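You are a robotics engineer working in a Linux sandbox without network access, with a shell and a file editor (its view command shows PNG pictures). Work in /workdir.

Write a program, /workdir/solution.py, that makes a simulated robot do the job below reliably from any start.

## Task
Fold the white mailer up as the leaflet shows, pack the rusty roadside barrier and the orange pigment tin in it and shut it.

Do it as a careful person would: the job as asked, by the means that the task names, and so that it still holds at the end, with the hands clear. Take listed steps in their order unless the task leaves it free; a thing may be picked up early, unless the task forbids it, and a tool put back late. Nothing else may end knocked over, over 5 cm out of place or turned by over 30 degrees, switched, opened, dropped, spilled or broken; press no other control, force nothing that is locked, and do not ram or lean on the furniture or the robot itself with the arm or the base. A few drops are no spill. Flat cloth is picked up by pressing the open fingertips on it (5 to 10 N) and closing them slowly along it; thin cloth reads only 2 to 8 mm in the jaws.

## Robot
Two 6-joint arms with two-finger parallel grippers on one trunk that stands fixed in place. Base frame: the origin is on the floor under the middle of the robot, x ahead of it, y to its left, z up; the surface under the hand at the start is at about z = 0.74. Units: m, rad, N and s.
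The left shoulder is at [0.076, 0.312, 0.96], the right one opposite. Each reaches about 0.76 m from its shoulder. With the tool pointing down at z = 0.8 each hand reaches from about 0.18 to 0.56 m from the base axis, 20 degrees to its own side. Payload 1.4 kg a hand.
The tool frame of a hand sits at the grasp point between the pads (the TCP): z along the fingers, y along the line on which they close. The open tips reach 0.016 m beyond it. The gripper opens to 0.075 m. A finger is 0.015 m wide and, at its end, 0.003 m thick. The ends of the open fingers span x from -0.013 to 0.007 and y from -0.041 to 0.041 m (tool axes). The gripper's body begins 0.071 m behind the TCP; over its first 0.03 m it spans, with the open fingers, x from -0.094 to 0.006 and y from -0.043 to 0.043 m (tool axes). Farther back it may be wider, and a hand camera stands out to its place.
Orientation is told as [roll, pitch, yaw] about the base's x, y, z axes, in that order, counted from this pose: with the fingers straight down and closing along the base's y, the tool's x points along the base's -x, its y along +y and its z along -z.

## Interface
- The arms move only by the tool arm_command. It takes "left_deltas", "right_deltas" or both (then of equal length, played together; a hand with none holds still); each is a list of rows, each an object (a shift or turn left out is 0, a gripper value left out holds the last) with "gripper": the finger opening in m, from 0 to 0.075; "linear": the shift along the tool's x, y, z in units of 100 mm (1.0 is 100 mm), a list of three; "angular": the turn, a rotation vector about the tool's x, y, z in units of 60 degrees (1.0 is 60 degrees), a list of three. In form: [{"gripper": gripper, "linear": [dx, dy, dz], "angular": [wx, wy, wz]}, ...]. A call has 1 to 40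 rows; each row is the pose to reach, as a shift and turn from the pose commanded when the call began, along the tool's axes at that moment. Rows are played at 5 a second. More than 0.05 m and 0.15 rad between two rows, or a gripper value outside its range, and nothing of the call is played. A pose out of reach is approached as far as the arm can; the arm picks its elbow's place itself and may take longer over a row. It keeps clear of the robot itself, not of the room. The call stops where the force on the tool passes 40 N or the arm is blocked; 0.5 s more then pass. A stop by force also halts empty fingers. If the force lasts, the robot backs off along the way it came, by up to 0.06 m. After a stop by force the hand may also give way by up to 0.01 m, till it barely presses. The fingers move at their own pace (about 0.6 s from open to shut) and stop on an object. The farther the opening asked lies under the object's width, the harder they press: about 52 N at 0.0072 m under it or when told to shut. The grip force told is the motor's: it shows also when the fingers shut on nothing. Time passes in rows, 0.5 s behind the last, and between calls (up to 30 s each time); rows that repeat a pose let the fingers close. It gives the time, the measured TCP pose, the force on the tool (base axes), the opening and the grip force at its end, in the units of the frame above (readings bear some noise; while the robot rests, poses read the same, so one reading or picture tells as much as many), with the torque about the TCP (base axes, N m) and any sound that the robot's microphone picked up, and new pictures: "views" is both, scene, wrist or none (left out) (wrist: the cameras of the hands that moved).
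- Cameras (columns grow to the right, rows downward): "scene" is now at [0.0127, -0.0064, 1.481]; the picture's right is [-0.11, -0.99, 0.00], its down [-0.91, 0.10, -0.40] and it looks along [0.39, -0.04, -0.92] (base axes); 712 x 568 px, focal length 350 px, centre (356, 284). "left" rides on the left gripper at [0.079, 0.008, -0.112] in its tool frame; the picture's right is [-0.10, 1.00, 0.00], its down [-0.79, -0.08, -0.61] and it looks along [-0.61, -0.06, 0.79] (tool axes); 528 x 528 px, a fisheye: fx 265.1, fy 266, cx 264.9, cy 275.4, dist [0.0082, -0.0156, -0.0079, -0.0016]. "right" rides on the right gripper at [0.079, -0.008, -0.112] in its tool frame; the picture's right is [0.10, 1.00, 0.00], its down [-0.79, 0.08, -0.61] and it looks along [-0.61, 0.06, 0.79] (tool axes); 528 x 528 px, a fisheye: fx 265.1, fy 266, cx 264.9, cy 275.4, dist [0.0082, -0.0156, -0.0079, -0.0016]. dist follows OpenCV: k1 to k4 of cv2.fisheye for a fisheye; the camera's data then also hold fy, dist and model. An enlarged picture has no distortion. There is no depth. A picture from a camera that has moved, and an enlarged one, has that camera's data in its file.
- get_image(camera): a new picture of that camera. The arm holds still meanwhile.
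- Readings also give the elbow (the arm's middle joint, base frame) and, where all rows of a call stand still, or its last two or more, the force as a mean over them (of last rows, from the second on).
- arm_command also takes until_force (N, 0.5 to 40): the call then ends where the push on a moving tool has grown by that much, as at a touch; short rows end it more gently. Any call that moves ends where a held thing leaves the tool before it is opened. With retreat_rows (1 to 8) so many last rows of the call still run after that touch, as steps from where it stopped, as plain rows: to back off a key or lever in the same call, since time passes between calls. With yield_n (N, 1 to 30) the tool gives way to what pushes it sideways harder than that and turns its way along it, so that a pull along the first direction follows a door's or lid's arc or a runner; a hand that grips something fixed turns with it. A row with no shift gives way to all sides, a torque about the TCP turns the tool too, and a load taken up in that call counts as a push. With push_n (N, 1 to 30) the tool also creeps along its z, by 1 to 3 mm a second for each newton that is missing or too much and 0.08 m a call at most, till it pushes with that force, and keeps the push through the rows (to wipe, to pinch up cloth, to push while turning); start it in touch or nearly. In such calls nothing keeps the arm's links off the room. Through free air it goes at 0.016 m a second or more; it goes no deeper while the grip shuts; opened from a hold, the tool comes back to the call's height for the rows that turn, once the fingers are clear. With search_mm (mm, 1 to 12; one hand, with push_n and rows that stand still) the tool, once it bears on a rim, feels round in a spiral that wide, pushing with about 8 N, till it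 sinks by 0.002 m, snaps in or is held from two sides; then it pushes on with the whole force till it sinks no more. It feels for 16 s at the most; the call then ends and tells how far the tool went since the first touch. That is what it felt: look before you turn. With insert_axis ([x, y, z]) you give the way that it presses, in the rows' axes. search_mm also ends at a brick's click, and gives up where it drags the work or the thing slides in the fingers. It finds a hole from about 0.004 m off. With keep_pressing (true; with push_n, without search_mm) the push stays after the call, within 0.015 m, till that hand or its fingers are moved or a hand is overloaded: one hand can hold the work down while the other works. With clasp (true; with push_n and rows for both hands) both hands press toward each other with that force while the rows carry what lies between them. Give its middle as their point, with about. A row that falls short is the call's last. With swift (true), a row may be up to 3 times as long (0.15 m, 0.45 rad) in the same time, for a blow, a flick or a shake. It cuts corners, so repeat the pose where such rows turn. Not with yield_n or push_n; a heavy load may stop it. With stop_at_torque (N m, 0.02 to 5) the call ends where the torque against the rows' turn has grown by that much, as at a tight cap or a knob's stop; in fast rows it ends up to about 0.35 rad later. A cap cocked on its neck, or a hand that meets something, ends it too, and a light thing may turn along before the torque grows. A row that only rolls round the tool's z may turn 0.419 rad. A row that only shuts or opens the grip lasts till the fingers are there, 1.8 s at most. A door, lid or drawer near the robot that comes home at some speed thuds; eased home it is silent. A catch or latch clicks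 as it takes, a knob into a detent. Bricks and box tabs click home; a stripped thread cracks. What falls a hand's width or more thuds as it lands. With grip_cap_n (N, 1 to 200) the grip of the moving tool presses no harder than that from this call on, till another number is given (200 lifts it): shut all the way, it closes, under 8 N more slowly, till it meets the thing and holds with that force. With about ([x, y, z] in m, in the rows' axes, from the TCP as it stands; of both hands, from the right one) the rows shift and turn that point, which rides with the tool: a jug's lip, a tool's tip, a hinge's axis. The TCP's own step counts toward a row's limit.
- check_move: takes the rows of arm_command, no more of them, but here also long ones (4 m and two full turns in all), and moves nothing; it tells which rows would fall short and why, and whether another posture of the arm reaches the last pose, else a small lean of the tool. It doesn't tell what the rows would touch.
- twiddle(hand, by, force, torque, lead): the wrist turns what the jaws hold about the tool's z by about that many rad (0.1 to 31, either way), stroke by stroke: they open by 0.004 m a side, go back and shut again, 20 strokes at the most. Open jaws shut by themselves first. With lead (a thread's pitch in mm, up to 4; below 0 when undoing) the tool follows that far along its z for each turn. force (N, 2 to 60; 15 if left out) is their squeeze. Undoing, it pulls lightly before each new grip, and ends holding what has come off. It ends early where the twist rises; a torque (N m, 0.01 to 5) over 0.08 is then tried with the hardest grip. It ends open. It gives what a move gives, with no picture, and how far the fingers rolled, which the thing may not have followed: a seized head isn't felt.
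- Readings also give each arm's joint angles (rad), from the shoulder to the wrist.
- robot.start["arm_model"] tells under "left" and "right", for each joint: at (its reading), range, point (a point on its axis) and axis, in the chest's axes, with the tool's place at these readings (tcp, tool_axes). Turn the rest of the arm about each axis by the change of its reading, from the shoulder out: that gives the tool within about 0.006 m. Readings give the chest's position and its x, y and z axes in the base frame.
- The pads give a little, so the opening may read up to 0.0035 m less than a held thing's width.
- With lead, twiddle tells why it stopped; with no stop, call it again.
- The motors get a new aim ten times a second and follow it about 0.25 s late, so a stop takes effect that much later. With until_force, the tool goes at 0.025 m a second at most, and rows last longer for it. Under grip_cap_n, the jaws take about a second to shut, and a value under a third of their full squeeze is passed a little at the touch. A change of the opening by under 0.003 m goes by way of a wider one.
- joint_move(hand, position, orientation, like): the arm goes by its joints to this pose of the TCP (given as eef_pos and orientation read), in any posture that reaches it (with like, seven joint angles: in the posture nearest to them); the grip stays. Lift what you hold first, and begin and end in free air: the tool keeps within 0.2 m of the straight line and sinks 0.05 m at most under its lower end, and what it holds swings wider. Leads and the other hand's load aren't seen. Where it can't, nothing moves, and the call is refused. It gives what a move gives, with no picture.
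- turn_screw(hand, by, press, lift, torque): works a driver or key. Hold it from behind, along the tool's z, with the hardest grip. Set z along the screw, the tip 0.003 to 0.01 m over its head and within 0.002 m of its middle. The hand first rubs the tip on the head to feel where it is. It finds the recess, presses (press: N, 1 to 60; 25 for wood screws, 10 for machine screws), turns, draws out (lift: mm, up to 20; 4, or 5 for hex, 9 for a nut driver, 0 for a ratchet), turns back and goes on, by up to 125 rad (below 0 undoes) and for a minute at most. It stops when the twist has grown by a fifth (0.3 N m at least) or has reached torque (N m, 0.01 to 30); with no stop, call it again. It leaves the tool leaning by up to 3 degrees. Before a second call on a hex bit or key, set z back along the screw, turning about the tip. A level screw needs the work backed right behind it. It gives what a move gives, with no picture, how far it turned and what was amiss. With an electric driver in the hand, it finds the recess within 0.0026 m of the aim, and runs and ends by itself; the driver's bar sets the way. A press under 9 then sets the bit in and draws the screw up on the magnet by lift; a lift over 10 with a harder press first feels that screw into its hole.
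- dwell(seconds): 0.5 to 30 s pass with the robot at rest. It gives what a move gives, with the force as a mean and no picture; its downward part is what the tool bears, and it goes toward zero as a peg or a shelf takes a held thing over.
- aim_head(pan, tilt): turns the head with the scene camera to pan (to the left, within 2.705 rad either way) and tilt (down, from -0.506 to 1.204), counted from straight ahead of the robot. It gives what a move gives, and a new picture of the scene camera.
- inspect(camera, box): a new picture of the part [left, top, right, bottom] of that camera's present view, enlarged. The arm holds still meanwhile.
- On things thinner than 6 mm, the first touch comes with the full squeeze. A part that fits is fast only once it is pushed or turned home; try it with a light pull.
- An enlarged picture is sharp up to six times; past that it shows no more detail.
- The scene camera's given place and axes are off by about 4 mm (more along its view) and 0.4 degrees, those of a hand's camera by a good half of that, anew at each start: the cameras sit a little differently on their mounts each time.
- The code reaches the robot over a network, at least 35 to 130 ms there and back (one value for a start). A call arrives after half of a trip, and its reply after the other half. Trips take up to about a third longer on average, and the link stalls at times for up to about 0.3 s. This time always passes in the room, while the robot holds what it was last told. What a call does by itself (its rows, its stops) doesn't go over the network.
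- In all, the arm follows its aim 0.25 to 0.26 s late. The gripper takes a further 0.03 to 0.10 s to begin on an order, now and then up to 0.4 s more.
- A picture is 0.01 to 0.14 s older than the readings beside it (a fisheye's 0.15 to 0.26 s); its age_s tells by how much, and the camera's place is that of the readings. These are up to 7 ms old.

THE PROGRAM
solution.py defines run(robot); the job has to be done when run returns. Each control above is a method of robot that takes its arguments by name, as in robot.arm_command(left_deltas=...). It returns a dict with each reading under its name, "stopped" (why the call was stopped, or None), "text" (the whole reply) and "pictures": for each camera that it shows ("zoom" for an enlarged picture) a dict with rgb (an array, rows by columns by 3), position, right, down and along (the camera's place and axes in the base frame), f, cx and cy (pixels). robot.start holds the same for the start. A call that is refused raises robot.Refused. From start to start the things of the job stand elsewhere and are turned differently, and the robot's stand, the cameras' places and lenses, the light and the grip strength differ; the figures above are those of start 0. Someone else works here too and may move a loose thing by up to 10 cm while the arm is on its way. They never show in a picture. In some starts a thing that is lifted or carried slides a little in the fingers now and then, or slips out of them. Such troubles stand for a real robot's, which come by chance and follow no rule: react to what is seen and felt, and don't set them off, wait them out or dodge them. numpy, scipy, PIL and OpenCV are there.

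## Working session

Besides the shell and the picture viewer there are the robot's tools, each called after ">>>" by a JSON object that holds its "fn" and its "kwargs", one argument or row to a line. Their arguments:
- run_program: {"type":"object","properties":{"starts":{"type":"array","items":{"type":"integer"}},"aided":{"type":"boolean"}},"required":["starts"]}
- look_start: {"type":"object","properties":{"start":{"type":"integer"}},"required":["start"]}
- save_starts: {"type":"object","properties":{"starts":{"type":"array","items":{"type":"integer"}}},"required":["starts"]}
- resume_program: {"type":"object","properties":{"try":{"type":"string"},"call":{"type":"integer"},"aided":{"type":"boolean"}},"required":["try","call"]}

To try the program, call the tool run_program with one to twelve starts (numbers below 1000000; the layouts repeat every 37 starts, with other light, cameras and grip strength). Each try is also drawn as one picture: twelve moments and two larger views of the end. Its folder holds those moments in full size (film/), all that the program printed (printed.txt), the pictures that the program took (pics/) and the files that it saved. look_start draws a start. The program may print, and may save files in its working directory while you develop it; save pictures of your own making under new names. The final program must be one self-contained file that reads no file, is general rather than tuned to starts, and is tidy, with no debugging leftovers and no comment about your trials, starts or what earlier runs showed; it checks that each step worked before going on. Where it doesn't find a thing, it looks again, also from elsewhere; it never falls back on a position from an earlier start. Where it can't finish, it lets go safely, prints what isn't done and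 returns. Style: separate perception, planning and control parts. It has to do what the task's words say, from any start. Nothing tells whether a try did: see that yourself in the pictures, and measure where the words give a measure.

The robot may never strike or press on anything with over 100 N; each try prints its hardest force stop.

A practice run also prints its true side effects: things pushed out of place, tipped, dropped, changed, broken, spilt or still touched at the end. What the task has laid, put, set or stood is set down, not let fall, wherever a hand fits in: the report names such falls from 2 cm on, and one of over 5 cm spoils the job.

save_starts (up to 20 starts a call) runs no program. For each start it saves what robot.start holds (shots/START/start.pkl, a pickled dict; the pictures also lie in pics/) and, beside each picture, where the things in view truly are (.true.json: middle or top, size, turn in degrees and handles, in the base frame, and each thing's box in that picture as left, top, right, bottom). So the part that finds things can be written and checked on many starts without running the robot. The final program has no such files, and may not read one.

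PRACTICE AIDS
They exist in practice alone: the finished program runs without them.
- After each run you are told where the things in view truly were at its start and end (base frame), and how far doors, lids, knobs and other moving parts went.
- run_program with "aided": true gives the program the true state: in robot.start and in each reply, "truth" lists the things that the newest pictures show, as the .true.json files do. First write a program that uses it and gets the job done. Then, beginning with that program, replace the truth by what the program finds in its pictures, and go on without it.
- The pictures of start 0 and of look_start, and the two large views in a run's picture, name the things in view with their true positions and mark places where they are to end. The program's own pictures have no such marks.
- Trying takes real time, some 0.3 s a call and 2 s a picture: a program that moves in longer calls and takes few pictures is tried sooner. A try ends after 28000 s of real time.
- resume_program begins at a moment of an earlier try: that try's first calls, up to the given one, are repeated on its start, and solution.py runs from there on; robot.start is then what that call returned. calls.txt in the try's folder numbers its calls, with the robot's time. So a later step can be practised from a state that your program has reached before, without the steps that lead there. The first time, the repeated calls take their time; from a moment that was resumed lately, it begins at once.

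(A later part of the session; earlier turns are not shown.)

```bash
cd /workdir && cat dev/plan.py; cat dev/dry.py dev/why.py dev/scan.py dry.sh
```

```text
def hand_balls():
    """Balls that fill the hand, in tool axes: x, y, z, radius, and the finger (-1 or 1) that each rides on."""
    balls = []
    for depth, count in ((1.5, 2), (8, 3), (16, 3), (25, 4), (36, 4), (48, 4), (62, 5), (76, 5)):
        radius = 1.5 + depth / 8
        far = np.interp(depth, (0, 56, 71), (-5, -55, -95))
        balls += [(x, s * radius, 16 - depth, radius, s) for s in (-1, 1)
                  for x in np.linspace(7 - radius, far + 1.4 * radius, count)]
    balls += [(x, y, -86, 17, 0) for x in (-81, -57, -33, -9) for y in (-31, 0, 31)]
    balls += [(-44, 0, z, 33, 0) for z in (-115, -140)]
    balls += [(x, 0, -95 - 0.4 * x, 10, 0) for x in (15, 32, 49, 66)] + [(85, 0, -125, 21, 0)]
    return np.array(balls) * [MM, MM, MM, MM, 1]


HAND = hand_balls()
LINKS = np.array([(4, 0, 0, 36), (4, -30, 0, 38), (4, -9, 63, 40), (3, 0, 0, 48), (3, -55, 15, 45), (3, -115, 38, 48),
                  (3, -197, 34, 58), (2, 0, 0, 56), (2, -90, 0, 44)]) * [1, MM, MM, MM]
RADII = np.r_[HAND[:, 3], LINKS[:, 3]]
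FINGERS = np.r_[HAND[:, 4] != 0, np.zeros(len(LINKS), bool)]
TIPS = FINGERS * np.where(np.r_[HAND[:, 2], LINKS[:, 3]] > 0.005, 1.0, 0.004)
PALM = np.r_[(HAND[:, 2] > -0.11) & (HAND[:, 4] == 0), np.zeros(len(LINKS))] * 0.016
SLACK = np.where(FINGERS, 0.006, 0.016)


def arm_balls(kin, q, opening):
    p, R, points, axes = kin.forward(q)
    local = HAND[:, :3] + HAND[:, 4:] * vector(0, column(opening) * MM / 2, 0)
    end = LINKS[:, 0].astype(int)
    along = unit(points[..., end, :] - points[..., end - 1, :])
    links = points[..., end, :] + along * LINKS[:, 1:2] + np.cross(along, axes[..., 1:2, :]) * LINKS[:, 2:3]
    return np.concatenate([p[..., None, :] + local @ np.swapaxes(R, -1, -2), links], -2)


def panel_fields():
    """For each panel the distance to its outline on a millimetre grid round its middle."""
    grid = np.stack(np.meshgrid(np.arange(-160, 161), np.arange(-160, 161), indexing="ij"), -1) * MM
    middles = np.array([np.r_[(p.outline.min(0) + p.outline.max(0)) / 2, 0] for p in PANELS])
    fields = [cv2.distanceTransform((~p.holds(grid + m[:2])).astype(np.uint8), cv2.DIST_L2, 5) * MM
              for p, m in zip(PANELS, middles)]
    return middles, np.array(fields, np.float32)


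MIDDLES, FIELDS = panel_fields()


def card_gaps(mailer, points):
    """The distance of each point from each panel."""
    R, t = (np.array(v) for v in zip(*mailer.frames))
    corner = np.einsum("pi,pij->jp", t, R) + MIDDLES.T - [[0.1605], [0.1605], [0]]
    x, y, z = np.tensordot(R.transpose(2, 0, 1).astype(np.float32), points.T.astype(np.float32), 1) - column(corner).astype(np.float32)
    cells = np.clip(x * 1000, 0, 320).astype(np.int32) * 321 + np.clip(y * 1000, 0, 320).astype(np.int32)
    aside = FIELDS.take(cells + np.arange(len(PANELS), dtype=np.int32)[:, None] * 321 ** 2)
    return np.sqrt(aside ** 2 + np.maximum(np.abs(z) - CARD / 2, 0) ** 2)


class Block:
    """A box, turned by the yaw and leaning along its length."""

    def __init__(self, centre, size, yaw=0.0, lean=0.0):
        self.centre, self.half, self.yaw = np.array(centre, float), np.array(size, float) / 2, yaw
        self.R = rot(UP, yaw) @ rot((0, 1, 0), lean)

    def rim(self):
        """Points along its edges."""
        return self.centre + vector(*np.meshgrid(np.linspace(-1, 1, 7), (-1, 1), (-1, 1))).reshape(-1, 3) * self.half @ self.R.T

    def gaps(self, points):
        flat = np.reshape(points, (-1, 3)).T
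        beyond = np.abs(self.R.T @ flat - column(self.centre @ self.R)) - column(self.half)
        gap = np.sqrt(np.sum(np.maximum(beyond, 0) ** 2, 0)) + np.minimum(beyond.max(0), 0)
        return gap.reshape(np.shape(points)[:-1])


TRUNK = [Block((0.045, 0, 0.66), (0.23, 0.82, 0.46)), Block((0, 0, 1.2), (0.14, 0.14, 0.7)),
         Block((0.06, 0.3, 0.93), (0.13, 0.13, 0.16)), Block((0.06, -0.3, 0.93), (0.13, 0.13, 0.16))]


GUARDED = [Block((0.045, 0, 0.645), (0.23, 0.86, 0.46)), *TRUNK[1:]]
GUARD_RADII = RADII + PALM


def guard_gaps(kin, asked, opening):
    """How far a pose that is asked for keeps from those that the robot refuses for its own sake, in units of slack."""
    balls = arm_balls(kin, asked, opening)[..., :-3, :]
    gap = np.min([block.gaps(balls) for block in GUARDED], 0) - GUARD_RADII[:-3]
    return np.minimum(gap.min(-1) / 0.03, kin.margin(asked) / 0.06)


class Step:
    """A point of the tool (tip: mm, tool axes) at a place, the mailer's state, and the push and the moment given there."""

    def __init__(self, place, R, tip, opening, mailer, touch=(), push=(0, 0, 0), speed=0.05, moment=(0, 0, 0)):
        self.R, self.tip, self.opening, self.mailer = R, np.asarray(tip, float) * MM, opening, mailer
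        self.p = place - turned(R, self.tip)
        self.touch, self.push, self.speed = touch, np.asarray(push, float), speed
        self.moment = np.asarray(moment, float)


def turned_about(points, poses):
    """Where the points of a thing are when it is laid on the table at each (x, y, yaw)."""
    x, y, yaw = np.moveaxis(poses[..., None, :], -1, 0)
    c, s = cosd(yaw), sind(yaw)
    return vector(x + c * points[:, 0] - s * points[:, 1], y + s * points[:, 0] + c * points[:, 1], TABLE + points[:, 2])


class Room:
    """What the hands must keep clear of."""

    def __init__(self):
        self.blocks = {}
        self.near, self.far, self.right, self.left = 0.0, 1.0, -1.0, 1.0

    def on_table(self, points):
        """How far within the table's edges these points lie."""
        x, y = points[..., 0], points[..., 1]
        return np.minimum(np.minimum(x - self.near, self.far - x), np.minimum(y - self.right, self.left - y))

    def bears(self, points):
        return self.on_table(points) > 0.012

    def mailer_gaps(self, mailer, poses):
        """How far the mailer, laid at each (x, y, yaw), keeps from other things and from falling off the table."""
        rim = (rim_of(mailer) - mailer.origin) @ mailer.R
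        points = turned_about(np.vstack([rim, [0, 0.02, 0]]), poses)
        gap = self.on_table(points[..., -1, :]) - 0.045
        for block in self.blocks.values():
            gap = np.minimum(gap, block.gaps(points).min(-1))
        return gap

    def load_gaps(self, points, mailer):
        """How far the points of a carried thing keep from everything, in units of its slack."""
        gap = np.minimum(points[..., 2] - TABLE, card_gaps(mailer, points.reshape(-1, 3)).min(0).reshape(points.shape[:-1]) - 0.006)
        return np.min([gap] + [block.gaps(points) for block in (*self.blocks.values(), *TRUNK)], 0) / 0.008

    def gaps(self, balls, mailer, touch=(), others=None):
        """How far each ball keeps from everything, in units of its slack."""
        gap = balls[..., 2] - TABLE + np.where(FINGERS & ("table" in touch), 1.0, 0.0)
        if "footing" in touch:
            gap = np.minimum(gap, np.where(TIPS > 0.5, self.on_table(balls) - 0.003, 1.0))
        for name, block in self.blocks.items():
            gap = np.minimum(gap, block.gaps(balls) + np.where(FINGERS & (name in touch), 1.0, 0.0))
        for block in TRUNK:
            gap[..., :-3] = np.minimum(gap[..., :-3], block.gaps(balls[..., :-3, :]))
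        if mailer is not None:
            card = card_gaps(mailer, balls.reshape(-1, 3)).reshape((-1,) + balls.shape[:-1])
            card[[INDEX[name] for name in touch if name in INDEX]] += FINGERS
            card[[INDEX[name[:-5]] for name in touch if name.endswith(" face")]] += TIPS
            card[[INDEX[name[:-1]] for name in touch if name.endswith("!")]] += PALM
            gap = np.minimum(gap, card.min(0))
        if others is not None:
            centres, radii, flat = (v.astype(np.float32) for v in (*others, balls.reshape(-1, 3)))
            apart = np.sum(flat ** 2, 1)[:, None] + np.sum(centres ** 2, 1) - 2 * flat @ centres.T
            gap = np.minimum(gap, (np.sqrt(np.maximum(apart, 0)) - radii - 0.008).min(1).reshape(gap.shape))
        return (gap - RADII) / SLACK


def steps_of(stroke):
    return [step for part in stroke.values() for step in part]


class Planner:
    def __init__(self, room, kin):
        self.room, self.kin = room, kin
        self.random = np.random.default_rng(0)

    def swept(self, hand, steps):
        """The balls of an arm all along its steps, as an obstacle for the other arm."""
        kin = self.kin[hand]
        keep = ~FINGERS | (np.arange(len(RADII)) % 3 == 0)
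        balls = [arm_balls(kin, kin.inverse(s.p, s.R)[0], s.opening)[keep] for s in steps]
        balls, radii = np.concatenate(balls), np.tile(RADII[keep], len(steps))
        distinct = np.unique(np.round(np.c_[balls, radii] / 0.014), axis=0, return_index=True)[1]
        return balls[distinct], radii[distinct]

    def judge(self, hand, steps, cost, others, shortlist):
        """Adds what the joint limits and the gaps cost; only the most hopeful few are checked for gaps."""
        kin, count = self.kin[hand], len(cost)

        def each(name, *shape):
            return np.stack([np.broadcast_to(getattr(step, name), (count, *shape)) for step in steps])
        p = each("p", 3)
        q, margin = kin.inverse(p, each("R", 3, 3))
        near = np.linalg.norm(np.diff(p, axis=0), axis=2) < 0.1
        leap = (near * np.abs(np.diff(q, axis=0)).max(2) > 1.5).any(0)
        margin = np.where(leap, -1.0, margin.min(0))
        cost = cost + 10 * np.maximum(1 - margin / 0.2, 0) ** 2 + 100 * (margin < 0.01)
        order = np.argsort(cost)[:shortlist if cost.min() < 100 else 10]
        q, opening = q[:, order], each("opening")[:, order]
        balls = arm_balls(kin, q, opening)
        gap = np.min([self.room.gaps(balls[i], s.mailer, s.touch, None if i and np.array_equal(q[i], q[i - 1]) else others)
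                      for i, s in enumerate(steps)], 0)
        torque, easing = kin.load(q, *(each(name, 3)[:, order] for name in ("tip", "push", "moment")))
        gap = np.c_[gap, guard_gaps(kin, kin.asked(q, torque), opening).min(0)]
        crowding = np.maximum(1 - gap, 0) ** 2
        cost = cost[order] + 20 * (1 - 1 / easing.max(0))
        return order, cost + 10 * crowding.max(1) + 10 * crowding.mean(1) + 100 * (gap.min(1) < 0)

    def choose(self, hand, build, ranges, others=None, rounds=5):
        """The best values for build(**values); a range is (low, high) or (low, high, liked, how far off costs 1).

        Gives the cost and the values. From a cost of 100 on, the stroke can't be done.
        """
        low, high, liked, leeway = np.array([(*r, 0, np.inf)[:4] for r in ranges.values()], float).T
        values = self.random.uniform(low, high, (600, len(low)))
        for i in range(rounds):
            cost = np.sum(((values - liked) / leeway) ** 2, 1)
            steps = steps_of(build(**dict(zip(ranges, values.T))))
            order, cost = self.judge(hand, steps, cost, others, 40 if i else 150)
            best = values[order[np.argsort(cost)[:5]]]
            mutants = best[self.random.integers(0, 5, 35)] + self.random.normal(size=(35, len(low))) * (
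                high - low) * 0.15 * 0.6 ** i
            values = np.vstack([best, np.clip(mutants, low, high)])
        return cost.min(), dict(zip(ranges, best[0]))

    def route(self, hand, start, goal, opening, mailer, others, load=None):
        """Joint angles to pass through on a free way from start to goal, or None; load are points in the tool's axes."""
        kin = self.kin[hand]

        def gaps(q):
            gap = self.room.gaps(arm_balls(kin, q, opening), mailer, (), others).min(-1)
            gap = np.minimum(gap, 1.5 * guard_gaps(kin, kin.asked(q), opening))
            if load is None:
                return gap
            p, R = kin.forward(q)[:2]
            return np.minimum(gap, self.room.load_gaps(p[..., None, :] + load @ np.swapaxes(R, -1, -2), mailer).min(-1))

        def free(way, wary):
            for a, b in zip(way[:-1], way[1:]):
                q = np.linspace(a, b, int(np.abs(b - a).max() / 0.035) + 2)
                need = np.minimum(*(g - 0.2 + np.abs(q - end).max(1) * 10 * wary ** 2 for g, end in ends))
                if (gaps(q) < np.minimum(need, 0.8 * wary)).any():
                    return False
            return True
        ends = [(gaps(q), q) for q in (start, goal)]
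        for wary in (1.0, 0.4):
            if free([start, goal], wary):
                return [goal]
            for count, scatter in ((1, 0.2), (2, 0.2), (1, 0.5), (2, 0.4), (2, 0.7)):
                share = self.random.uniform(0, 1, (300, 1, 1)) if count == 1 else np.array([[[0.05], [0.95]]])
                vias = start + share * (goal - start) + self.random.normal(size=(300, count, 6)) * scatter
                vias = np.clip(vias, kin.LOW + 0.1, kin.HIGH - 0.1)
                vias = vias[(gaps(vias) > 1.5).all(1) & (vias[..., 2] > 0.6).all(1)]
                ways = [np.vstack([start, via, goal]) for via in vias]
                ways.sort(key=lambda way: np.linalg.norm(np.diff(way, axis=0) * [2, 2, 2, 1, 1, 0.5], axis=1).sum())
                for way in ways[:50]:
                    if free(way, wary):
                        return list(way[1:])
        return None

    def slide_way(self, mailer, goal):
        """Poses (x, y, yaw) by which the mailer gets to the goal clear of all else, or None."""
        start = np.r_[mailer.origin[:2], mailer.yaw]
        turn = (goal[2] - start[2] + 180) % 360 - 180
        ends = vector(*goal[:2], start[2] + turn - np.sign(turn) * 360 * (np.arange(400) % 4 == 3))
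        shares = np.linspace(0, 1, 25)[1:, None, None]
        bulges = self.random.normal(size=(2, 400, 3)) * [0.07, 0.12, 20] * np.linspace(0, 1, 400)[:, None]
        ways = start + shares * (ends - start) + np.sin(np.pi * shares) * (bulges[0] + (2 * shares - 1) * bulges[1])
        gap = self.room.mailer_gaps(mailer, ways)
        cost = np.linalg.norm(np.diff(ways, axis=0) * [1, 1, 0.003], axis=2).sum(0)
        cost += 0.3 * np.mean(np.maximum(1 - gap / 0.03, 0) ** 2, 0)
        cost += np.mean(np.maximum(np.abs(ways[..., 0] - 0.38) - 0.06, 0), 0) * 5
        cost += 100 * (gap.min(0) < min(0.004, self.room.mailer_gaps(mailer, start) - 0.002))
        return ways[:, cost.argmin()] if cost.min() < 100 else None

    def places(self, mailer, liked, count=16):
        """Poses (x, y, yaw) at which the mailer lies clear of all else, from the nearest to the liked one on."""
        astray = np.random.default_rng(0).normal(size=(800, 3)) * np.linspace(0, 2.5, 800)[:, None]
        astray = astray[np.argsort(np.linalg.norm(astray, axis=1))]
        poses = liked + astray * [0.025, 0.05, 14]
        chosen = []
        for i in np.flatnonzero(self.room.mailer_gaps(mailer, poses) > 0.015):
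            if all(np.linalg.norm(astray[i] - astray[k]) > 0.9 for k in chosen):
                chosen.append(i)
        return poses[chosen[:count]]

    def spots(self, name, mailer, home):
        """Poses (x, y, yaw) at which one of the goods is much less in the way of the work than now, the best first."""
        room, good = self.room, self.room.blocks[name]
        now = np.r_[good.centre[:2], np.degrees(good.yaw)]
        poses = np.vstack([now, self.random.uniform((max(room.near, 0.24), room.right, -50), (0.56, room.right + 0.2, 50), (3000, 3))])
        points = turned_about(((good.rim() - good.centre) @ good.R)[::2] + good.half[2] * UP, poses)
        leeway = 0.05 * np.minimum(np.abs(points[..., 0] - home[0]) / 0.14, 1) ** 2
        cost = np.maximum(points[..., 1] - home[1] + 0.35 - leeway, 0).max(1) + 0.04 * np.linalg.norm(poses[:, :2] - now[:2], axis=1)
        gap = np.minimum(room.on_table(points) + 0.025, card_gaps(mailer, points.reshape(-1, 3)).min(0).reshape(len(poses), -1))
        for block in [block for key, block in room.blocks.items() if key not in (name, "next table")]:
            gap = np.minimum(gap, block.gaps(points))
        better = np.flatnonzero((gap.min(1) > 0.037) & (cost < cost[0] - 0.02))
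        return poses[better[np.argsort(cost[better])][:60:12]]

    def lookouts(self, hand, mailer, count):
        """Postures, as unlike as may be, from which the hand's camera sees the mailer well."""
        kin, n = self.kin[hand], 6000
        p = mailer.origin + self.random.uniform((-0.2, -0.25, 0.09), (0.1, 0.25, 0.17), (n, 3))
        R = leaning(mailer, *self.random.uniform((-45, -45, -180), (45, 45, 180), (n, 3)).T)
        q, margin = kin.inverse(p, R)
        camera, sight = p + R @ [0.08, 0, -0.11], R @ [-0.45, 0, 0.89]
        aside = np.linalg.norm(camera + sight * (TABLE - camera[:, 2:]) / sight[:, 2:] - mailer.at(0, 40), axis=1)
        q = q[np.argsort(aside + (margin < 0.15) + (sight[:, 2] > -0.5))[:min(300, np.sum(margin > 0.15) // 4)]]
        q = q[(self.room.gaps(arm_balls(kin, q, OPEN), mailer).min(1) > 2.5) & (guard_gaps(kin, q, OPEN) > 2)]
        chosen = [q[0]]
        while len(chosen) < count:
            apart = np.linalg.norm((q[:, None] - chosen) * [2, 2, 2, 1.5, 1.5, 0.7], axis=2)
            chosen.append(q[apart.min(1).argmax()])
        return chosen[:1] + sorted(chosen[1:], key=lambda posture: posture[5])
"""dry.py start [from-stage]: whole job with perfect arms on a saved layout"""
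import sys,os,time,json; S=int(sys.argv[1]); os.makedirs(f'/tmp/dry{S}',exist_ok=True); os.chdir(f'/tmp/dry{S}')
src=open('/workdir/solution.py').read().replace("_log=open('log.txt','w')","_log=sys.stdout").replace("import builtins, pickle","import sys, builtins, pickle")
exec(src); exec(open('/workdir/dev/why.py').read()); register()
st=pickle.load(open(f'/workdir/shots/{S}/start.pkl','rb')); T={x['name']:x for x in json.load(open(f'/workdir/shots/{S}/pics/000_scene.true.json'))['things']}
class R: start=st; Refused=Exception
SPY=Spy(R)
def play(s,h,rows,**o):
    a=s[h]; *a.aim,a.opening=rows[-1]; a.adrift=False
    a.width={40:68}.get(round(a.opening),max(a.opening,3)) if not getattr(s,'has',0) else max(s.has,a.opening)
    a.measured=a.target-a.kin.offsets-a.kin.sag(a.target)+a.kin.FLEX*a.torque; a.pose=a.kin.forward(a.measured)[:2]; SPY.t+=0.2*len(rows)+0.6; SPY.n+=1
    s.clicks+=1; return True
Hands.play=play; tell=lambda *a:None; snap=tell; _print=print
def print(*a,**k):
    if not str(a[0]).startswith('  left at'): _print(*a,**k)
def look(s,*a,unsure=None,guesses=None):
    if guesses: s.mailer=guesses[0][0]
Job.look=look; Job.find_goods=lambda s,n:None; Job.spot=lambda s,n,v,near,w:Block(near.centre,GOODS[n],near.yaw if near.yaw or n=='tin' else s.byaw); Eyes.wrist=lambda s,h:None
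Job.find_again=lambda s:(_print('  !! again'),s.clear_hands())
carry=Job.carry
def carry2(s,plan,name):
    s.hands.has=GOODS[name][1]/MM; y=plan(s.mailer)['set'][-1].R[:,1]; s.byaw=np.arctan2(-y[0],y[1])
    try: carry(s,plan,name)
    finally: s.hands.has=0
Job.carry=carry2
so=Job.set_out
def so2(s,plan):
    m=s.mailer; _print(f"{plan.move.what[4:].replace('edge of the ','^').replace('left ','L').replace('right ','R')}:{plan.hand[0].upper()}{plan.cost:.0f}",end=' ')
    if plan.cost>float(os.environ.get('WHY',1e9)): _print(f'@{m.origin[:2]} {m.yaw:.0f}\n'+why(s.planner,plan.hand,plan(m),s.obstacle(plan.hand) if s.holding else None))
    so(s,plan)
Job.set_out=so2
sl=Job.slide_to
def sl2(s,goal):
    if not s.lies_at(goal): _print(f'>({goal[0]:.2f},{goal[1]:.2f},{goal[2]:.0f})',end=' ')
    sl(s,goal)
Job.slide_to=sl2
names=[n for n,_ in STAGES]
if len(sys.argv)>2:
    J=pickle.load(open(sys.argv[2]+'.pkl','rb')); first=names.index(sys.argv[2])+1; J.planner.random=np.random.default_rng(1)
else:
    J=Job(SPY); first=2; v=View(st['pictures']['scene']); top=Overhead(v,(0.1,-0.6),(0.95,0.75),0.005); J.wood=wood_colour(top); room=J.room
    room.near,room.far,room.right,room.left=tb=find_table(top,J.wood); room.far=room.near+0.59
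    t=T['white mailer']; J.mailer=Mailer([0,0,0],np.eye(3)).laid(*t['centre'][:2],t['yaw'])
    room.blocks["next table"]=Block((0.6,room.right-0.33,TABLE),(0.8,0.6,0.18))
    lf=find_leaflet(top,J.wood,tb,covered_by(J.mailer,v,top,0.02))
    room.blocks['leaflet']=lf or leaflet_at(room.near+0.36,room.right+0.45,0.0)
    for n,k in (('barrier','rusty roadside barrier'),('tin','orange pigment tin')): room.blocks[n]=good_at(n,*T[k]['centre'][:2],np.radians(T[k]['yaw'])*(n=='barrier')+1e-6*(n=='barrier'))
    for h in HANDS: J.park(h)
J.hands.robot=J.eyes.robot=None; J.hands.reply=None; goods=lambda J:0; t0=time.time()
_print(f'#{S} table',np.round([J.room.near,J.room.right,J.room.left],2),est_line(J.mailer))
for n,f in STAGES[first:]:
    _print(f' {n}:',end=' ')
    try: f(J)
    except Exception as e: _print('FAIL',repr(e) if isinstance(e,Stuck) else traceback.format_exc()[-700:],est_line(J.mailer)); break
    _print(f'[{time.time()-t0:.0f}s cpu, {SPY.t:.0f}s]'); pickle.dump(J,open(n+'.pkl','wb'))
def why(pl,hand,stroke,others=None):
    """per step: tightest joint, tightest gap"""
    kin=pl.kin[hand]; out=[]
    for part,steps in stroke.items():
        row=[]
        for s in steps:
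            q,mg=kin.inverse(s.p,s.R); d=np.minimum(q-kin.LOW,kin.HIGH-q); j=d.argmin()
            b=arm_balls(kin,q,s.opening); g=pl.room.gaps(b,s.mailer,s.touch,others); i=g.argmin()
            t=''
            if mg<0.15: t+=f"J{j+1}={np.degrees(q[j]):.0f}" if d[j]<=mg+1e-9 else f"far{mg:.2f}"
            if g[i]<0.7:
                who='finger' if FINGERS[i] else 'link' if i>=len(HAND) else 'cam' if HAND[i,0]>0.01 else 'body'
                cg=card_gaps(s.mailer,b[i:i+1])[:,0]; cg[[INDEX[n] for n in s.touch if n in INDEX]]+=FINGERS[i]; cg[[INDEX[n[:-5]] for n in s.touch if n.endswith(' face')]]+=TIPS[i]
                c={PANELS[cg.argmin()].name:cg.min(),'table':b[i,2]-TABLE+(FINGERS[i] and 'table' in s.touch),'trunk':min(k.gaps(b[i]) for k in TRUNK),**{k:v.gaps(b[i]) for k,v in pl.room.blocks.items()}}
                k=min(c,key=c.get); k=k if (c[k]-RADII[i])/SLACK[i]<g[i]+0.05 else 'arm'
                t+=f" {who}/{k}:{g[i]:.1f}"
            gg=guard_gaps(kin,kin.asked(q,kin.load(q,s.tip,s.push,s.moment)),s.opening)
            if gg<0.7: t+=f' guard:{gg:.1f}'
            row.append(t or '.')
        out.append(part+': '+', '.join(row))
    return '\n'.join(out)
import sys,os,time,json; os.chdir('/tmp/dry2')
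src=open('/workdir/solution.py').read().replace("_log=open('log.txt','w')","_log=sys.stdout").replace("import builtins, pickle","import sys, builtins, pickle")
exec(src); exec(open('/workdir/dev/why.py').read()); register()
def L(n):
    J=pickle.load(open(n+'.pkl','rb')); J.planner.random=np.random.default_rng(1); J.room.blocks={}; J.room.near=0.2; return J
def single(J,*mv,**ch): return min(J.plan(*mv,mailer=J.mailer.folded(ch),rounds=4).cost,999)
T={'rroll':('front',lambda J:single(J,roll_move('right'),**{'back':89,'right wall':38,'right inner':47})),
   'lroll':('right',lambda J:single(J,roll_move('left'),**{'left wall':38,'left inner':47})),
   'clamp':('right',lambda J:single(J,clamp_move('right'))),
   'prop':('front',lambda J:single(J,prop_move('left'))),
   'flap':('wings',lambda J:single(J,flap_move(110))),
   'tuckL':('wings',lambda J:single(J,tuck_move('left'),flap=56)),
   'stopR':('wings',lambda J:single(J,backstop_move('right'),flap=56)),
   }
names=sys.argv[1].split(); xs,ys,yaws=eval(sys.argv[2])
for n in names:
    J=L(T[n][0]); m=J.mailer; print(n,'columns y',ys,'blocks yaw',yaws)
    for x in xs:
        out=[]
        for yaw in yaws:
            row=[]
            for y in ys:
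                J.mailer=m.laid(x,y,yaw); c=T[n][1](J); row.append('%2.0f'%c if c<99 else ' .')
            out.append(' '.join(row))
        print(x,' | '.join(out))
if len(sys.argv)>3:
    J=L('right'); m=J.mailer.laid(0.41,0.08,-84).folded({'left wall':38,'left inner':47}); p=J.plan(roll_move('left'),mailer=m); print(p.values,why(J.planner,'left',p(m)))
#!/bin/bash
# dry.sh starts... : two at a time
export OMP_NUM_THREADS=1; cd /workdir
printf '%s\n' "$@" | xargs -P2 -I{} sh -c 'timeout 400 python3 dev/dry.py {} > /tmp/d{}.txt 2>&1'
for s in "$@"; do cut -c1-500 /tmp/d$s.txt | head -16; done
```

```bash
cd /workdir && cat dev/strokes.py dev/moves.py
```

```text
TIP = (1, 0, 16)
LENGTHS = {"front": 65.4, "inner": 64.6, "wing": 56.5, "flap": 60.5, "ear": 58.7, "lid": 150.0}


def between(states, step=12.0):
    """These states of the mailer with others between, no more than so many degrees or millimetres apart."""
    way = [states[0]]
    for a, b in zip(states[:-1], states[1:]):
        change = max(np.degrees(np.abs(b.angles - a.angles).sum() + np.linalg.norm(rotvec(b.R @ a.R.T))),
                     np.linalg.norm(b.origin - a.origin) / MM / 2)
        count = max(1, int(np.ceil(change / step)))
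        way += [a.toward(b, (i + 1) / count) for i in range(count)]
    return way


def flat_on(mailer, name, pitch, flip, lean=0.0):
    """Tool axes with the pads flat on a panel folded farther by the lean, pointing at its crease but for the pitch."""
    along, out, inside = mailer.axes(name)
    c, s = column(cosd(lean)), column(sind(lean))
    out, inside = c * out + s * inside, c * inside - s * out
    return tool_frame(column(sind(pitch)) * along - column(cosd(pitch)) * out, column(np.sign(flip)) * inside)


def drawn_back(step, distances, opening, mailer=None, touch=None):
    return [Step(step.p - step.R[..., 2] * d * MM, step.R, (0, 0, 0), opening, mailer or step.mailer,
                 step.touch if touch is None else touch) for d in distances]


def lowest_corner(R):
    return 1 + 5 * np.clip(-R[..., 2, 0] / 0.15, -1, 1)


def pinch_stroke(mailer, name, turn, along, pitch, flip, held=None, gap=2.5, press=26.0):
    """Pinches a panel that lies low between its edge and its crease, and tips it up about the inner fingertip."""
    parent, rest = PANELS[INDEX[name]].parent, mailer[name]
    flat = mailer.folded({name: 0})
    touch = ("table", "footing", name, parent, PANELS[INDEX[parent]].parent or parent)
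    edge = LENGTHS[name.split()[-1]] * cosd(rest)
    gap = max(gap, (OPEN - edge) / 2 - 2)

    def step(lean, height, opening, state, push=0.0, share=1.0, speed=0.05):
        R = flat_on(mailer.folded({name: 90 + lean}), name, pitch, flip)
        inner = edge + gap - OPEN if opening == OPEN else edge - opening
        place = flat.on(name, along, inner + (1 - share) * opening / 2, height + 1.5)
        return Step(place, R, vector(lowest_corner(R), share * np.sign(flip) * opening / 2, 16), opening, state,
                    touch, -push * UP, speed)
    tips = [step(lean, 0, held or OPEN - 2 * gap, mailer.folded({name: rest + lean}), press,
                 speed=0.003 if 0 < lean < 3 and rest < 5 else 0.03)
            for lean in (-2, *np.linspace(2, turn, 5))]
    after = mailer.folded({name: sprung_back(rest + turn)})
    return {"hover": [step(-3, 30 + 65 * sind(rest), OPEN, mailer), step(-3, 8, OPEN, mailer)],
            "land": [step(-3, 0, OPEN, mailer, speed=0.02), step(-3, -1, OPEN, mailer, press, 0.45, 0.03)],
            "tip": tips,
            "leave": [step(turn, 1, OPEN, after), step(turn / 2, 15, OPEN, after, speed=0.1),
                      step(-3, 30 + 65 * sind(after[name]), OPEN, after, speed=0.1)]}


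def turning_force(state, crease, rest, place):
    """The push at this place that holds a crease at its angle."""
    _, out, inside = state.axes(crease)
    way = np.cross(np.cross(out, inside), np.mean(np.reshape(place, (-1, 3)), 0) - state.on(crease, 0, 0))
    return way / (way @ way) * crease_moment(crease, rest, state[crease])


def grip_stroke(rest, states, name, along, out, pitch, flip, press=0.0, touch=(), lever=None, bearing=None):
    """Takes a raised panel between the pads, leads it through these states and lets go in the last.

    While a crease turns, the hand presses down with so many newtons, at the grip or at the bearing (X, Y).
    The lever is a crease that is turned by a push rather than by the pads' hold.
    """
    touch = (name, *touch)

    def step(state, force=0.0, aside=0.0):
        place = state.on(name, along, out, aside)
        push = turning_force(state, lever, rest[lever], place) if lever and force else 0
        return Step(place, flat_on(state, name, pitch, flip), TIP, 0, state, touch, push - force * UP,
                    moment=np.cross(state.at(*bearing) - place, -force * UP) if bearing else (0, 0, 0))
    span = LENGTHS[name.split()[-1]]
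    corners = rest.on(name, np.array([-25, 25, 0]), np.array([span, span, 30]))
    astray = (corners - states[0].on(name, 0, 0)) @ states[0].axes(name)[2] / MM
    forces = [0.0] + [press * np.any(a.angles != b.angles) for a, b in zip(states[:-2], states[1:])] + [0.0]
    return {"reach": drawn_back(step(states[0], aside=(astray.min() + astray.max()) / 2), (55, 35, 15, 0),
                                min(np.ptp(astray) + 28, OPEN), rest),
            "lead": [step(state, force) for state, force in zip(states, forces)],
            "leave": drawn_back(step(states[-1]), (0, 25, 50), 32)}


def flatten_stroke(mailer, name, along, out, pitch, flip, start=72, end=178):
    """Leads a wall upright in a grip, presses it on down with the outer fingertip and lets it come back."""
    rest, after = mailer[name], sprung_back(end)

    def step(angle, rested):
        state, slant = mailer.folded({name: angle}), angle - 88
        opening = 3 + (LENGTHS[name] + 8 - np.min(out)) * sind(slant)
        R = flat_on(mailer.folded({name: 88}), name, pitch * (1 - slant / 180), flip)
        place = state.on(name, along, out, -1.5)
        push = turning_force(state, name, rested, place)
        if rested == rest:
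            push = push + state.axes(name)[2] * np.interp(angle, (88, 100, 140, 170), (0, 2.5, 3.5, 13))
        return Step(place, R, vector(1, -np.sign(flip) * opening / 2, 16), opening, state,
                    (name, "floor", "table"), push)
    up = grip_stroke(mailer, [mailer.folded({name: a}) for a in (start, 88)], name, along, out, pitch, flip)
    ease = [step(a, after) for a in np.linspace(end, after, 5)[1:]]
    return {"reach": up["reach"], "lead": up["lead"], "press": [step(a, rest) for a in np.linspace(88, end, 7)[1:]],
            "ease": ease, "leave": drawn_back(ease[-1], (0, 25, 55), 36)}


def leaning(mailer, lean_x, lean_y, roll):
    """Tool axes with the hand leaning toward the mailer's X and Y, and the jaws turned from its X."""
    z = -mailer.way(np.tan(np.radians(lean_x)), np.tan(np.radians(lean_y)), 1.0)
    return tool_frame(z, mailer.way(cosd(roll), sind(roll)))


def pin_stroke(states, x, y, lean_x, lean_y, roll, press=20.0):
    """Presses the floor to the table with shut fingertips while the mailer goes through these states."""
    R = leaning(states[0], lean_x, lean_y, roll)
    flat = [name for name in ("floor", "back", "left wall", "right wall") if all(s[name] < 5 for s in states)]

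    def step(state, height, push=0.0, speed=0.08):
        return Step(state.at(x, y, 3 + height), R, vector(lowest_corner(R), 0, 16), 0, state, ("table", *flat),
                    -push * UP, speed)
    return {"hover": drawn_back(step(states[0], 8), (60, 25, 0), 0),
            "land": [step(states[0], 0, 0, 0.02), step(states[0], -1, press, 0.03)],
            "stay": [step(state, -1, press) for state in states[1:]],
            "leave": drawn_back(step(states[-1], 5), (0, 25, 60), 0)}


def clamp_stroke(states, name, along, out, pitch, flip, press=8.0):
    """Holds the mailer to the table by a wall that is locked, while it goes through these states."""
    mailer, side = states[0], name.split()[0]
    R, place = flat_on(mailer, name, pitch, flip), mailer.on(name, along, out, 3.4 * (side in HANDS))
    touch = [panel for panel in INDEX if panel.startswith(side) and "wing" not in panel]

    def step(state, force=0.0):
        return Step(place, R, TIP, 0, state, touch, -force * UP, moment=0.7 * np.cross(mailer.origin - place, -force * UP))
    return {"hover": drawn_back(step(mailer), (70, 45, 20, 0), 34), "land": [step(mailer), step(mailer, press)],
            "stay": [step(state, press) for state in states[1:]],
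            "leave": [step(states[-1])] + drawn_back(step(states[-1]), (0, 30, 70), 34)}


def roll_stroke(mailer, side, along, pitch, tilt, press=27.0):
    """Pushes a side wall up and its inner wall over with one fingertip, while the other comes to back the wall.

    Then the hand slides straight down till its body bears on the roll, and presses the tabs into their slots.
    """
    wall, top, roll = (f"{side} {part}" for part in ("wall", "top", "inner"))
    touch = wall, top, roll, side + " front ear", side + " back ear"
    flip, slant = 1 if side == "right" else -1, 46.5
    low, rest, home = mailer[wall], mailer[roll], mailer.folded({wall: 90, top: 90, roll: 90})

    def step(raised, rolled, lean, opening, out=39, push=(0, 0), share=0.0):
        state = mailer.folded({wall: raised, top: 0, roll: rolled})
        R = flat_on(state, wall, pitch + share * (slant - pitch), flip, 90 - lean - raised)
        return Step(state.on(roll, along, out, -1.5), R, vector(5, flip * opening / 2, 16), opening, state, touch,
                    push[0] * mailer.way(-flip, 0) - push[1] * UP, 0.05)

    def seated(height, force, opening, backing=True):
        place = home.on(wall, along - 63.5, 66.5 + height, opening / 2 - 1.6 if backing else 3.4)
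        return Step(place, flat_on(home, wall, slant, flip), (3, 0, -71), opening, home,
                    (*touch, "floor", "table", *(name + "!" for name in (*touch, "front"))), -force * UP, 0.04)
    return {"reach": drawn_back(step(low, rest, tilt, 20, 17), (45, 28, 12, 0), 20),
            "up": [step(low + 18, rest + 4, tilt, 20, 18, (1.5, 0)), step(low / 3 + 46, rest + 8, tilt, 34, 26, (1.5, 0)),
                   step(70, rest + 10, tilt / 2 + 23, 48, 33, (1.5, 0)), step(83, rest / 2 + 42, 45, 60, 38, (1.5, 0.5))],
            "over": [step(88, 92, 34, 51, push=(2, 1.5)), step(88, 110, 16, 42, push=(2, 3), share=0.3),
                     step(88, 128, 0, 35, push=(1.5, 3.5), share=0.7), step(89, 145, 0, 27, push=(1.5, 4), share=1)],
            "down": [seated(14, 5, 27), seated(3, 6, 27)],
            "crease": [seated(2, press / 2, 27), seated(0, press * 0.9, 27)],
            "ease": [seated(3, 2, 27), seated(3, 2, 27, False)],
            "seat": [seated(2, press / 2, 10.4), seated(0, press, 10.4)],
            "leave": [seated(height, 0, 28, False) for height in (8, 40, 85)]}


def leading_corner(R, way):
    return 1 + 6 * np.clip(R[..., 0] @ way / 0.15, -1, 1)


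def wing_stroke(mailer, name, along, pitch, flip, out=36.0):
    """Pushes a wing over with one fingertip, while the other goes behind the lid, and pinches it flat."""
    rest, flat = mailer[name], mailer.folded({name: 0})
    R, (_, outward, inside) = flat_on(flat, name, pitch, flip), flat.axes(name)

    def step(angle, clear, rested=rest, lift=0.0):
        state = mailer.folded({name: angle})
        place, thick = state.on(name, along, out, -1.5 - lift), 3 * (angle < 85)
        opening = max(out * sind(angle) - (1.5 + lift) * cosd(angle) + 1.5 + clear - thick, 0)
        push = turning_force(state, name, rested, place)
        return Step(place, R, vector(leading_corner(R, -outward), np.sign(flip) * (opening / 2 + thick), 16), opening,
                    state, (name, "lid"), push - inside * min(push @ inside, 0), 0.04)
    first, last = step(rest, 12, lift=7), step(95, 9, 95, 6)
    return {"reach": drawn_back(first, (50, 25, 0), first.opening),
            "close": [step(angle, clear) for angle, clear in ((rest + 12, 10), (85, 8), (105, 5), (128, 2), (152, 0), (178, -4))],
            "leave": [step(160, 6, 160, 3), step(128, 8, 128, 4), *drawn_back(last, (0, 25, 45), last.opening)]}


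def tuck_stroke(mailer, along, pitch, flip, lean, out=40.0, narrow=44):
    """One fingertip bends the flap under; the other lands on the lid and brings it down till the flap is in."""
    start, rest, across = mailer.ajar, mailer["flap"], mailer.way(1, 0)

    def pose(state, place, finger, slope, opening, push):
        span, down = mailer.way(0, cosd(slope), sind(slope)), mailer.way(0, sind(slope), -cosd(slope))
        R = tool_frame(column(cosd(pitch)) * down + column(sind(pitch)) * across, column(np.sign(flip)) * span)
        return Step(place + column(along) * across * MM, R,
                    vector(leading_corner(R, -UP), finger * np.sign(flip) * opening / 2, 16), opening, state,
                    ("flap", "lid"), push, 0.04)

    def on_flap(elevation, flap, slope, opening, lift=0.0):
        state = mailer.lid_at(elevation, flap)
        place = state.on("flap", 0, out + max(100 - flap, 0) / 8, -1.5 - lift)
        push = turning_force(state, "flap", rest, place) + state.axes("lid")[2] * 1.2 * (opening == narrow)
        return pose(state, place, -1, slope, opening, push)

    def astride(elevation, flap=113):
        depth = out * sind(flap) + 1.5 - 1.5 * cosd(flap)
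        return on_flap(elevation, flap, max(np.degrees(np.arcsin(depth / narrow)) - elevation, 0), narrow)

    def on_lid(elevation, slope, force, lift=0.0):
        state = mailer.lid_at(elevation, 100)
        return pose(state, state.on("lid", 0, 62, -1.5 - lift), 1, slope, 66, mailer.way(0, -force / 4, -force))
    return {"reach": drawn_back(on_flap(start, rest, lean, 60, 7), (45, 20, 0), 60),
            "close": [on_flap(start - 2, rest + 4, lean, 60), on_flap(start - 8, (rest + 104) / 2, lean / 2, 60),
                      on_flap(start - 10, 100, 0, 60), astride(start - 14, 108),
                      *(astride(e) for e in np.linspace(start - 14, 23, 7)[1:])],
            "leave": [on_lid(19, 18, 3), on_lid(12, 4, 4), *(on_lid(12, 4, 0, lift) for lift in (6, 30, 70))]}


def backstop_stroke(states, along, pitch, flip, away):
    """Puts the back of an open fingertip behind the back wall, while the mailer goes through these states."""
    wall = states[0].folded({"back": 85})
    flat, inside = flat_on(wall, "back", pitch, flip), wall.axes("back")[2]
    R = tool_frame(flat[..., 2] + column(np.tan(np.radians(away))) * inside, flat[..., 1])

    def step(state, gap):
        return Step(wall.on("back", along, 42, -4.5 - gap), R, vector(1, np.sign(flip) * OPEN / 2, 16), OPEN, state,
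                    ("back", "lid"), speed=0.04)
    return {"hover": drawn_back(step(states[0], 18), (35, 15, 0), OPEN, touch=()), "land": [step(states[0], 3)],
            "stay": [step(state, 3) for state in states[1:]],
            "leave": drawn_back(step(states[-1], 14), (0, 20, 45), OPEN, touch=())}


def shut_stroke(mailer, x, out, lean_x, lean_y, roll, press=1.5):
    """Presses the lid down with shut fingertips."""
    R, start = leaning(mailer, lean_x, lean_y, roll), mailer.ajar

    def step(elevation, height, push=0.0, speed=0.03):
        state = mailer.lid_at(elevation, 88 + elevation / 2)
        return Step(state.on("lid", x, out, -1.5 - height), R, vector(lowest_corner(R), 0, 16), 0, state,
                    ("lid", "flap"), -push * UP, speed)
    return {"reach": drawn_back(step(start, 10), (50, 20, 0), 0),
            "close": [step(start, 0), step(start / 2 + 1, 0, press / 2), step(2, 0, press)],
            "leave": [step(2, 3), step(0, 25, speed=0.08), step(0, 70, speed=0.1)]}


def carry_stroke(mailer, name, good, place, turn, end, lean, height, tip_back=0.0, width=None):
    """Takes one of the goods from above and sets it down at a place; turn and end are the hand's headings there.

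    The hand leans along its pads all the while, and toward the mailer's front by tip_back at the end.
    """
    width, clear = width or GOODS[name][1] / MM, 4.0 * (name == "tin")

    def step(spot, heading, raised, opening, back=0.0, push=0.0, speed=0.08):
        ahead = vector(cosd(heading), sind(heading), 0)
        down = -UP - column(np.tan(np.radians(lean))) * ahead + column(np.tan(np.radians(back))) * mailer.way(0, 1)
        R = tool_frame(down, np.cross(UP, ahead))
        up = clear + raised + np.abs(R[..., 2, 1]) * width / 2
        return Step(spot + column(up) * UP * MM, R, vector(lowest_corner(R), 0, 16), opening, mailer,
                    (name, "table", "floor"), -push * UP, speed)
    source, held, wide = good.centre - good.half[2] * UP, width - 8, width + 24
    return {"hover": [step(source, turn, max(height, 55), wide)],
            "reach": [step(source, turn, 14, wide), step(source, turn, 0, wide, push=3.0 * (clear == 0), speed=0.03)],
            "lift": [step(source, turn, 8, held, speed=0.03), step(source, turn, height, held)],
            "back": [step(source, turn, 8, held), step(source, turn, 0, held, speed=0.02),
                     step(source, turn, 0, wide), step(source, turn, height, wide)],
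            "set": [step(place, end, height, held, tip_back), step(place, end, 10, held, tip_back, speed=0.05),
                    step(place, end, 0, held, tip_back, 1.0, 0.02)],
            "leave": [step(place, end, raised, width + 12, tip_back) for raised in (0, 25, max(height, 55))]}


class Move:
    """A stroke whose free values are yet to be chosen; build takes the mailer and those values."""

    def __init__(self, what, build, hands=HANDS, **ranges):
        self.what, self.build, self.hands, self.ranges = what, build, hands, ranges


class Plan:
    """A move with its hand and its values; called with the mailer, it gives the stroke."""

    def __init__(self, move, hand, cost, values):
        self.move, self.hand, self.cost, self.values = move, hand, cost, values

    def __call__(self, mailer, **more):
        return self.move.build(mailer, **self.values, **more)


def through(mailer, changes):
    """The mailer's states as these changes, of creases or of its pose, are made one after the other."""
    states = [mailer]
    for change in changes:
        states.append(states[-1].folded(change) if isinstance(change, dict) else states[-1].laid(*change))
    return between(states[1:], 15)


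SPOTS = {"front": (-80, 80), "inner": (-40, 40, 0, 60), "ear": (-4, 14, 5, 8)}
GRIPS = {"front": dict(along=(-75, 75, 0, 150), out=(22, 35), pitch=(-45, 45, 0, 40)),
         "inner": dict(along=(-45, 45, 0, 60), out=(25, 38), pitch=(-45, 45, 0, 40)),
         "ear": dict(along=(-12, 16), out=(18, 38), pitch=(-55, 125)),
         "flap": dict(along=(-55, 55, 0, 80), out=(28, 42), pitch=(-50, 50, 0, 40)),
         "wing": dict(along=(-24, -10), out=(26, 42), pitch=(20, 100))}


def pinch_move(name, hands=HANDS):
    def build(mailer, along, **values):
        beside_notch = np.sign(along) * (24 + 0.7 * np.abs(along)) if name == "front" else along
        return pinch_stroke(mailer, name, 48, beside_notch, **values)
    return Move(f"the edge of the {name}", build, hands, along=SPOTS[name.split()[-1]], pitch=(-35, 35, 0, 12), flip=FLIP)


def bend_move(name, changes, press=3.0, hands=HANDS, touch=(), lever=None, bearing=None, **ranges):
    def build(mailer, **values):
        return grip_stroke(mailer, through(mailer, changes), name, press=press, touch=touch, lever=lever,
                           bearing=bearing, **values)
    return Move("the " + name, build, hands, **{**GRIPS[name.split()[-1]], **ranges}, flip=FLIP)


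def back_ear_move(side):
    ear = side + " back ear"
    return bend_move(ear, [{ear: 60}, {ear: 154}, {ear: 95}], out=(20, 32), pitch=(-55, 55, 0, 45))


def back_wall_move(side, angle):
    """Lifts the back wall by an ear; with the lid's weight on it, it rests lower than other panels do."""
    ear = side + " back ear"
    return bend_move(ear, [{ear: 88}, {"back": angle}, {"back": 0.73 * angle - 28}], 6.0, lever="back")


def front_ear_move(side):
    ear = side + " front ear"

    def build(mailer, **values):
        changes = [{ear: mailer[ear], "front": 88}, {ear: 160}, {ear: 90}, {"front": 90}]
        return grip_stroke(mailer, through(mailer, changes), ear, press=4.0, bearing=(0, -61.5), **values)
    return Move("the " + ear, build, along=(-8, 6), out=(28, 42), pitch=(55, 125, 90, 25), flip=FLIP)


def side_move(side):
    wall, inner = side + " wall", side + " inner"
    return bend_move(inner, [{inner: 55}, {wall: 25, inner: 65}, {wall: 60, inner: 58}, {wall: 84, inner: 44},
                             {wall: 44, inner: 46}], 1.0, [side], (side + " back ear", side + " front ear"), wall)


def flatten_move(hand):
    return Move("the front wall", lambda mailer, **values: flatten_stroke(mailer, "front", **values), [hand],
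                along=(-70, 70, 0, 60), out=(44, 48), pitch=(-30, 30, 0, 15), flip=FLIP)


def roll_move(side):
    return Move(f"the {side} roll", lambda mailer, **values: roll_stroke(mailer, side, **values), [side],
                along=(12, 22, 15, 6), pitch=(0, 50, 40, 25), tilt=(46, 60, 56, 6))


def pin_move(hand, states=(), x=(-20, 62)):
    side = 1 if hand == "right" else -1
    return Move("the floor", lambda mailer, x, **values: pin_stroke([mailer, *states], side * x, **values), [hand],
                x=x, y=(-25, 50), lean_x=(-35, 35, 0, 20), lean_y=(-35, 35, 0, 20), roll=(-180, 180))


def side_pin_move(hand, states=()):
    return pin_move(hand, states, (110, 152))


def clamp_move(hand, states=()):
    wall = hand + " wall"
    return Move("the " + wall, lambda mailer, **values: clamp_stroke([mailer, *states], wall, **values), [hand],
                along=(-30, 25), out=(25, 42), pitch=(10, 60, 25, 25), flip=FLIP)


def front_clamp_move(hand, states=()):
    way = 1 if hand == "right" else -1

    def build(mailer, along, lean, **values):
        return clamp_stroke([mailer, *states], "front", way * along, pitch=-way * lean, **values)
    return Move("the front", build, [hand], along=(-20, 45, 15, 40), out=(28, 40), lean=(10, 52, 35, 25), flip=FLIP)


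def prop_move(hand, states=()):
    """Holds the mailer to the table by a back ear, with the back wall at first ajar and then upright."""
    ear = hand + " back ear"

    def build(mailer, **values):
        def leading(*changes):
            way = through(mailer, changes)
            stroke = grip_stroke(mailer, way + way[-1:], ear, press=6.0, lever="back", bearing=(0, 61.5), **values)
            return stroke["reach"], stroke["lead"][:-1], stroke["leave"]
        reach, ajar, _ = leading({ear: 88}, {"back": 68})
        _, upright, leave = leading({ear: 88, "back": 68}, {"back": 89})
        lowered = grip_stroke(mailer, through(mailer, [{ear: 88, "back": 70}, {"back": mailer["back"] + 6}]), ear, **values)
        stay = [Step(upright[-1].p, upright[-1].R, (0, 0, 0), 0, state, upright[-1].touch) for state in (upright[-1].mailer, *states)]
        return {"reach": reach, "lead": ajar, "rise": upright[1:], "stay": stay, "leave": leave,
                "lower": lowered["lead"] + lowered["leave"]}
    return Move("the " + ear, build, [hand], along=(-5, 18), out=(25, 42), pitch=(20, 80, 60, 25), flip=FLIP)


def slide_move(mailer, name, way):
    """Slides the mailer by a raised panel; the front wall is stood up on the way."""
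    held = max(mailer[name], 62)
    changes = [{name: held}, {name: max(held, 90)}, *way[:-1:3], way[-1], {name: max(mailer[name], 54)}]
    return bend_move(name, changes, **({"pitch": (-55, 125)} if "ear" in name else {}))


def flap_move(angle):
    """Bends the flap with the lid led back a little, so that the hand needn't point upward."""
    return bend_move("flap", [{}, {"lid": -19, "flap": angle}, {"lid": -2, "flap": sprung_back(angle) + 3}], 5.0, bearing=(0, 55))


def reopen_move():
    return bend_move("flap", [{}, {"lid": -15, "flap": 75}, {"lid": 5, "flap": 60}], 3.0, bearing=(0, 30))


def wing_move(side, angle):
    wing = side + " wing"
    return bend_move(wing, [{}, {wing: angle}, {wing: sprung_back(angle) + 3}], 5.0, [side], bearing=(0, 55))


def wing_flat_move(side):
    wing = side + " wing"
    return Move("the " + wing, lambda mailer, **values: wing_stroke(mailer, wing, **values), [side],
                along=(-28, 0), pitch=(10, 55, 25, 25), flip=FLIP)


def tuck_move(hand):
    way = 1 if hand == "right" else -1

    def build(mailer, tilt, **values):
        return tuck_stroke(mailer, pitch=-way * tilt, **values)
    return Move("the flap", build, [hand], along=(-20, 20, 0, 10), tilt=(5, 40, 22, 12), lean=(0, 35, 0, 25), flip=FLIP)


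def backstop_move(hand, states=()):
    way = 1 if hand == "right" else -1

    def build(mailer, along, lean, **values):
        return backstop_stroke([mailer, *states], way * along, -way * lean, **values)
    return Move("the back wall", build, [hand], along=(-15, 30, 0, 15), lean=(15, 65, 40, 30), away=(10, 40, 15, 25), flip=FLIP)


def shut_move():
    return Move("the lid", shut_stroke, x=(-40, 40, 0, 30), out=(85, 105), lean_x=(-30, 30, 0, 20),
                lean_y=(-30, 15, 0, 20), roll=(-180, 180))


def carry_move(room, name, place, heading, height, **ranges):
    """Carries one of the goods to place(mailer, **values), the barrier so that it lies along heading(mailer)."""
    def build(mailer, turn, end, lean, tip_back=0.0, width=None, **values):
        good = room.blocks[name]
        if name == "barrier":
            turn, end = np.degrees(good.yaw) + 180 * (turn > 0), heading(mailer) + 180 * (end > 0)
        return carry_stroke(mailer, name, good, place(mailer, **values), turn, end, lean, height, tip_back, width)
    return Move("the " + name, build, HANDS[::-1], turn=(-180, 180), end=(-180, 180), lean=(-35, 35, 0, 15), **ranges)


def aside_move(room, name, pose):
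    return carry_move(room, name, lambda mailer: np.r_[pose[:2], TABLE], lambda mailer: pose[2], 34)


PACKING = {"barrier": dict(x=(-1, 1), y=(17, 27, 23, 3), tip_back=(0, 20, 0, 12)),
           "tin": dict(x=(-35, 35, 0, 40), y=(-29, -22, -26, 2))}


def pack_move(room, name):
    return carry_move(room, name, lambda mailer, x, y: mailer.at(x, y, 3), lambda mailer: mailer.yaw, 88, **PACKING[name])
```

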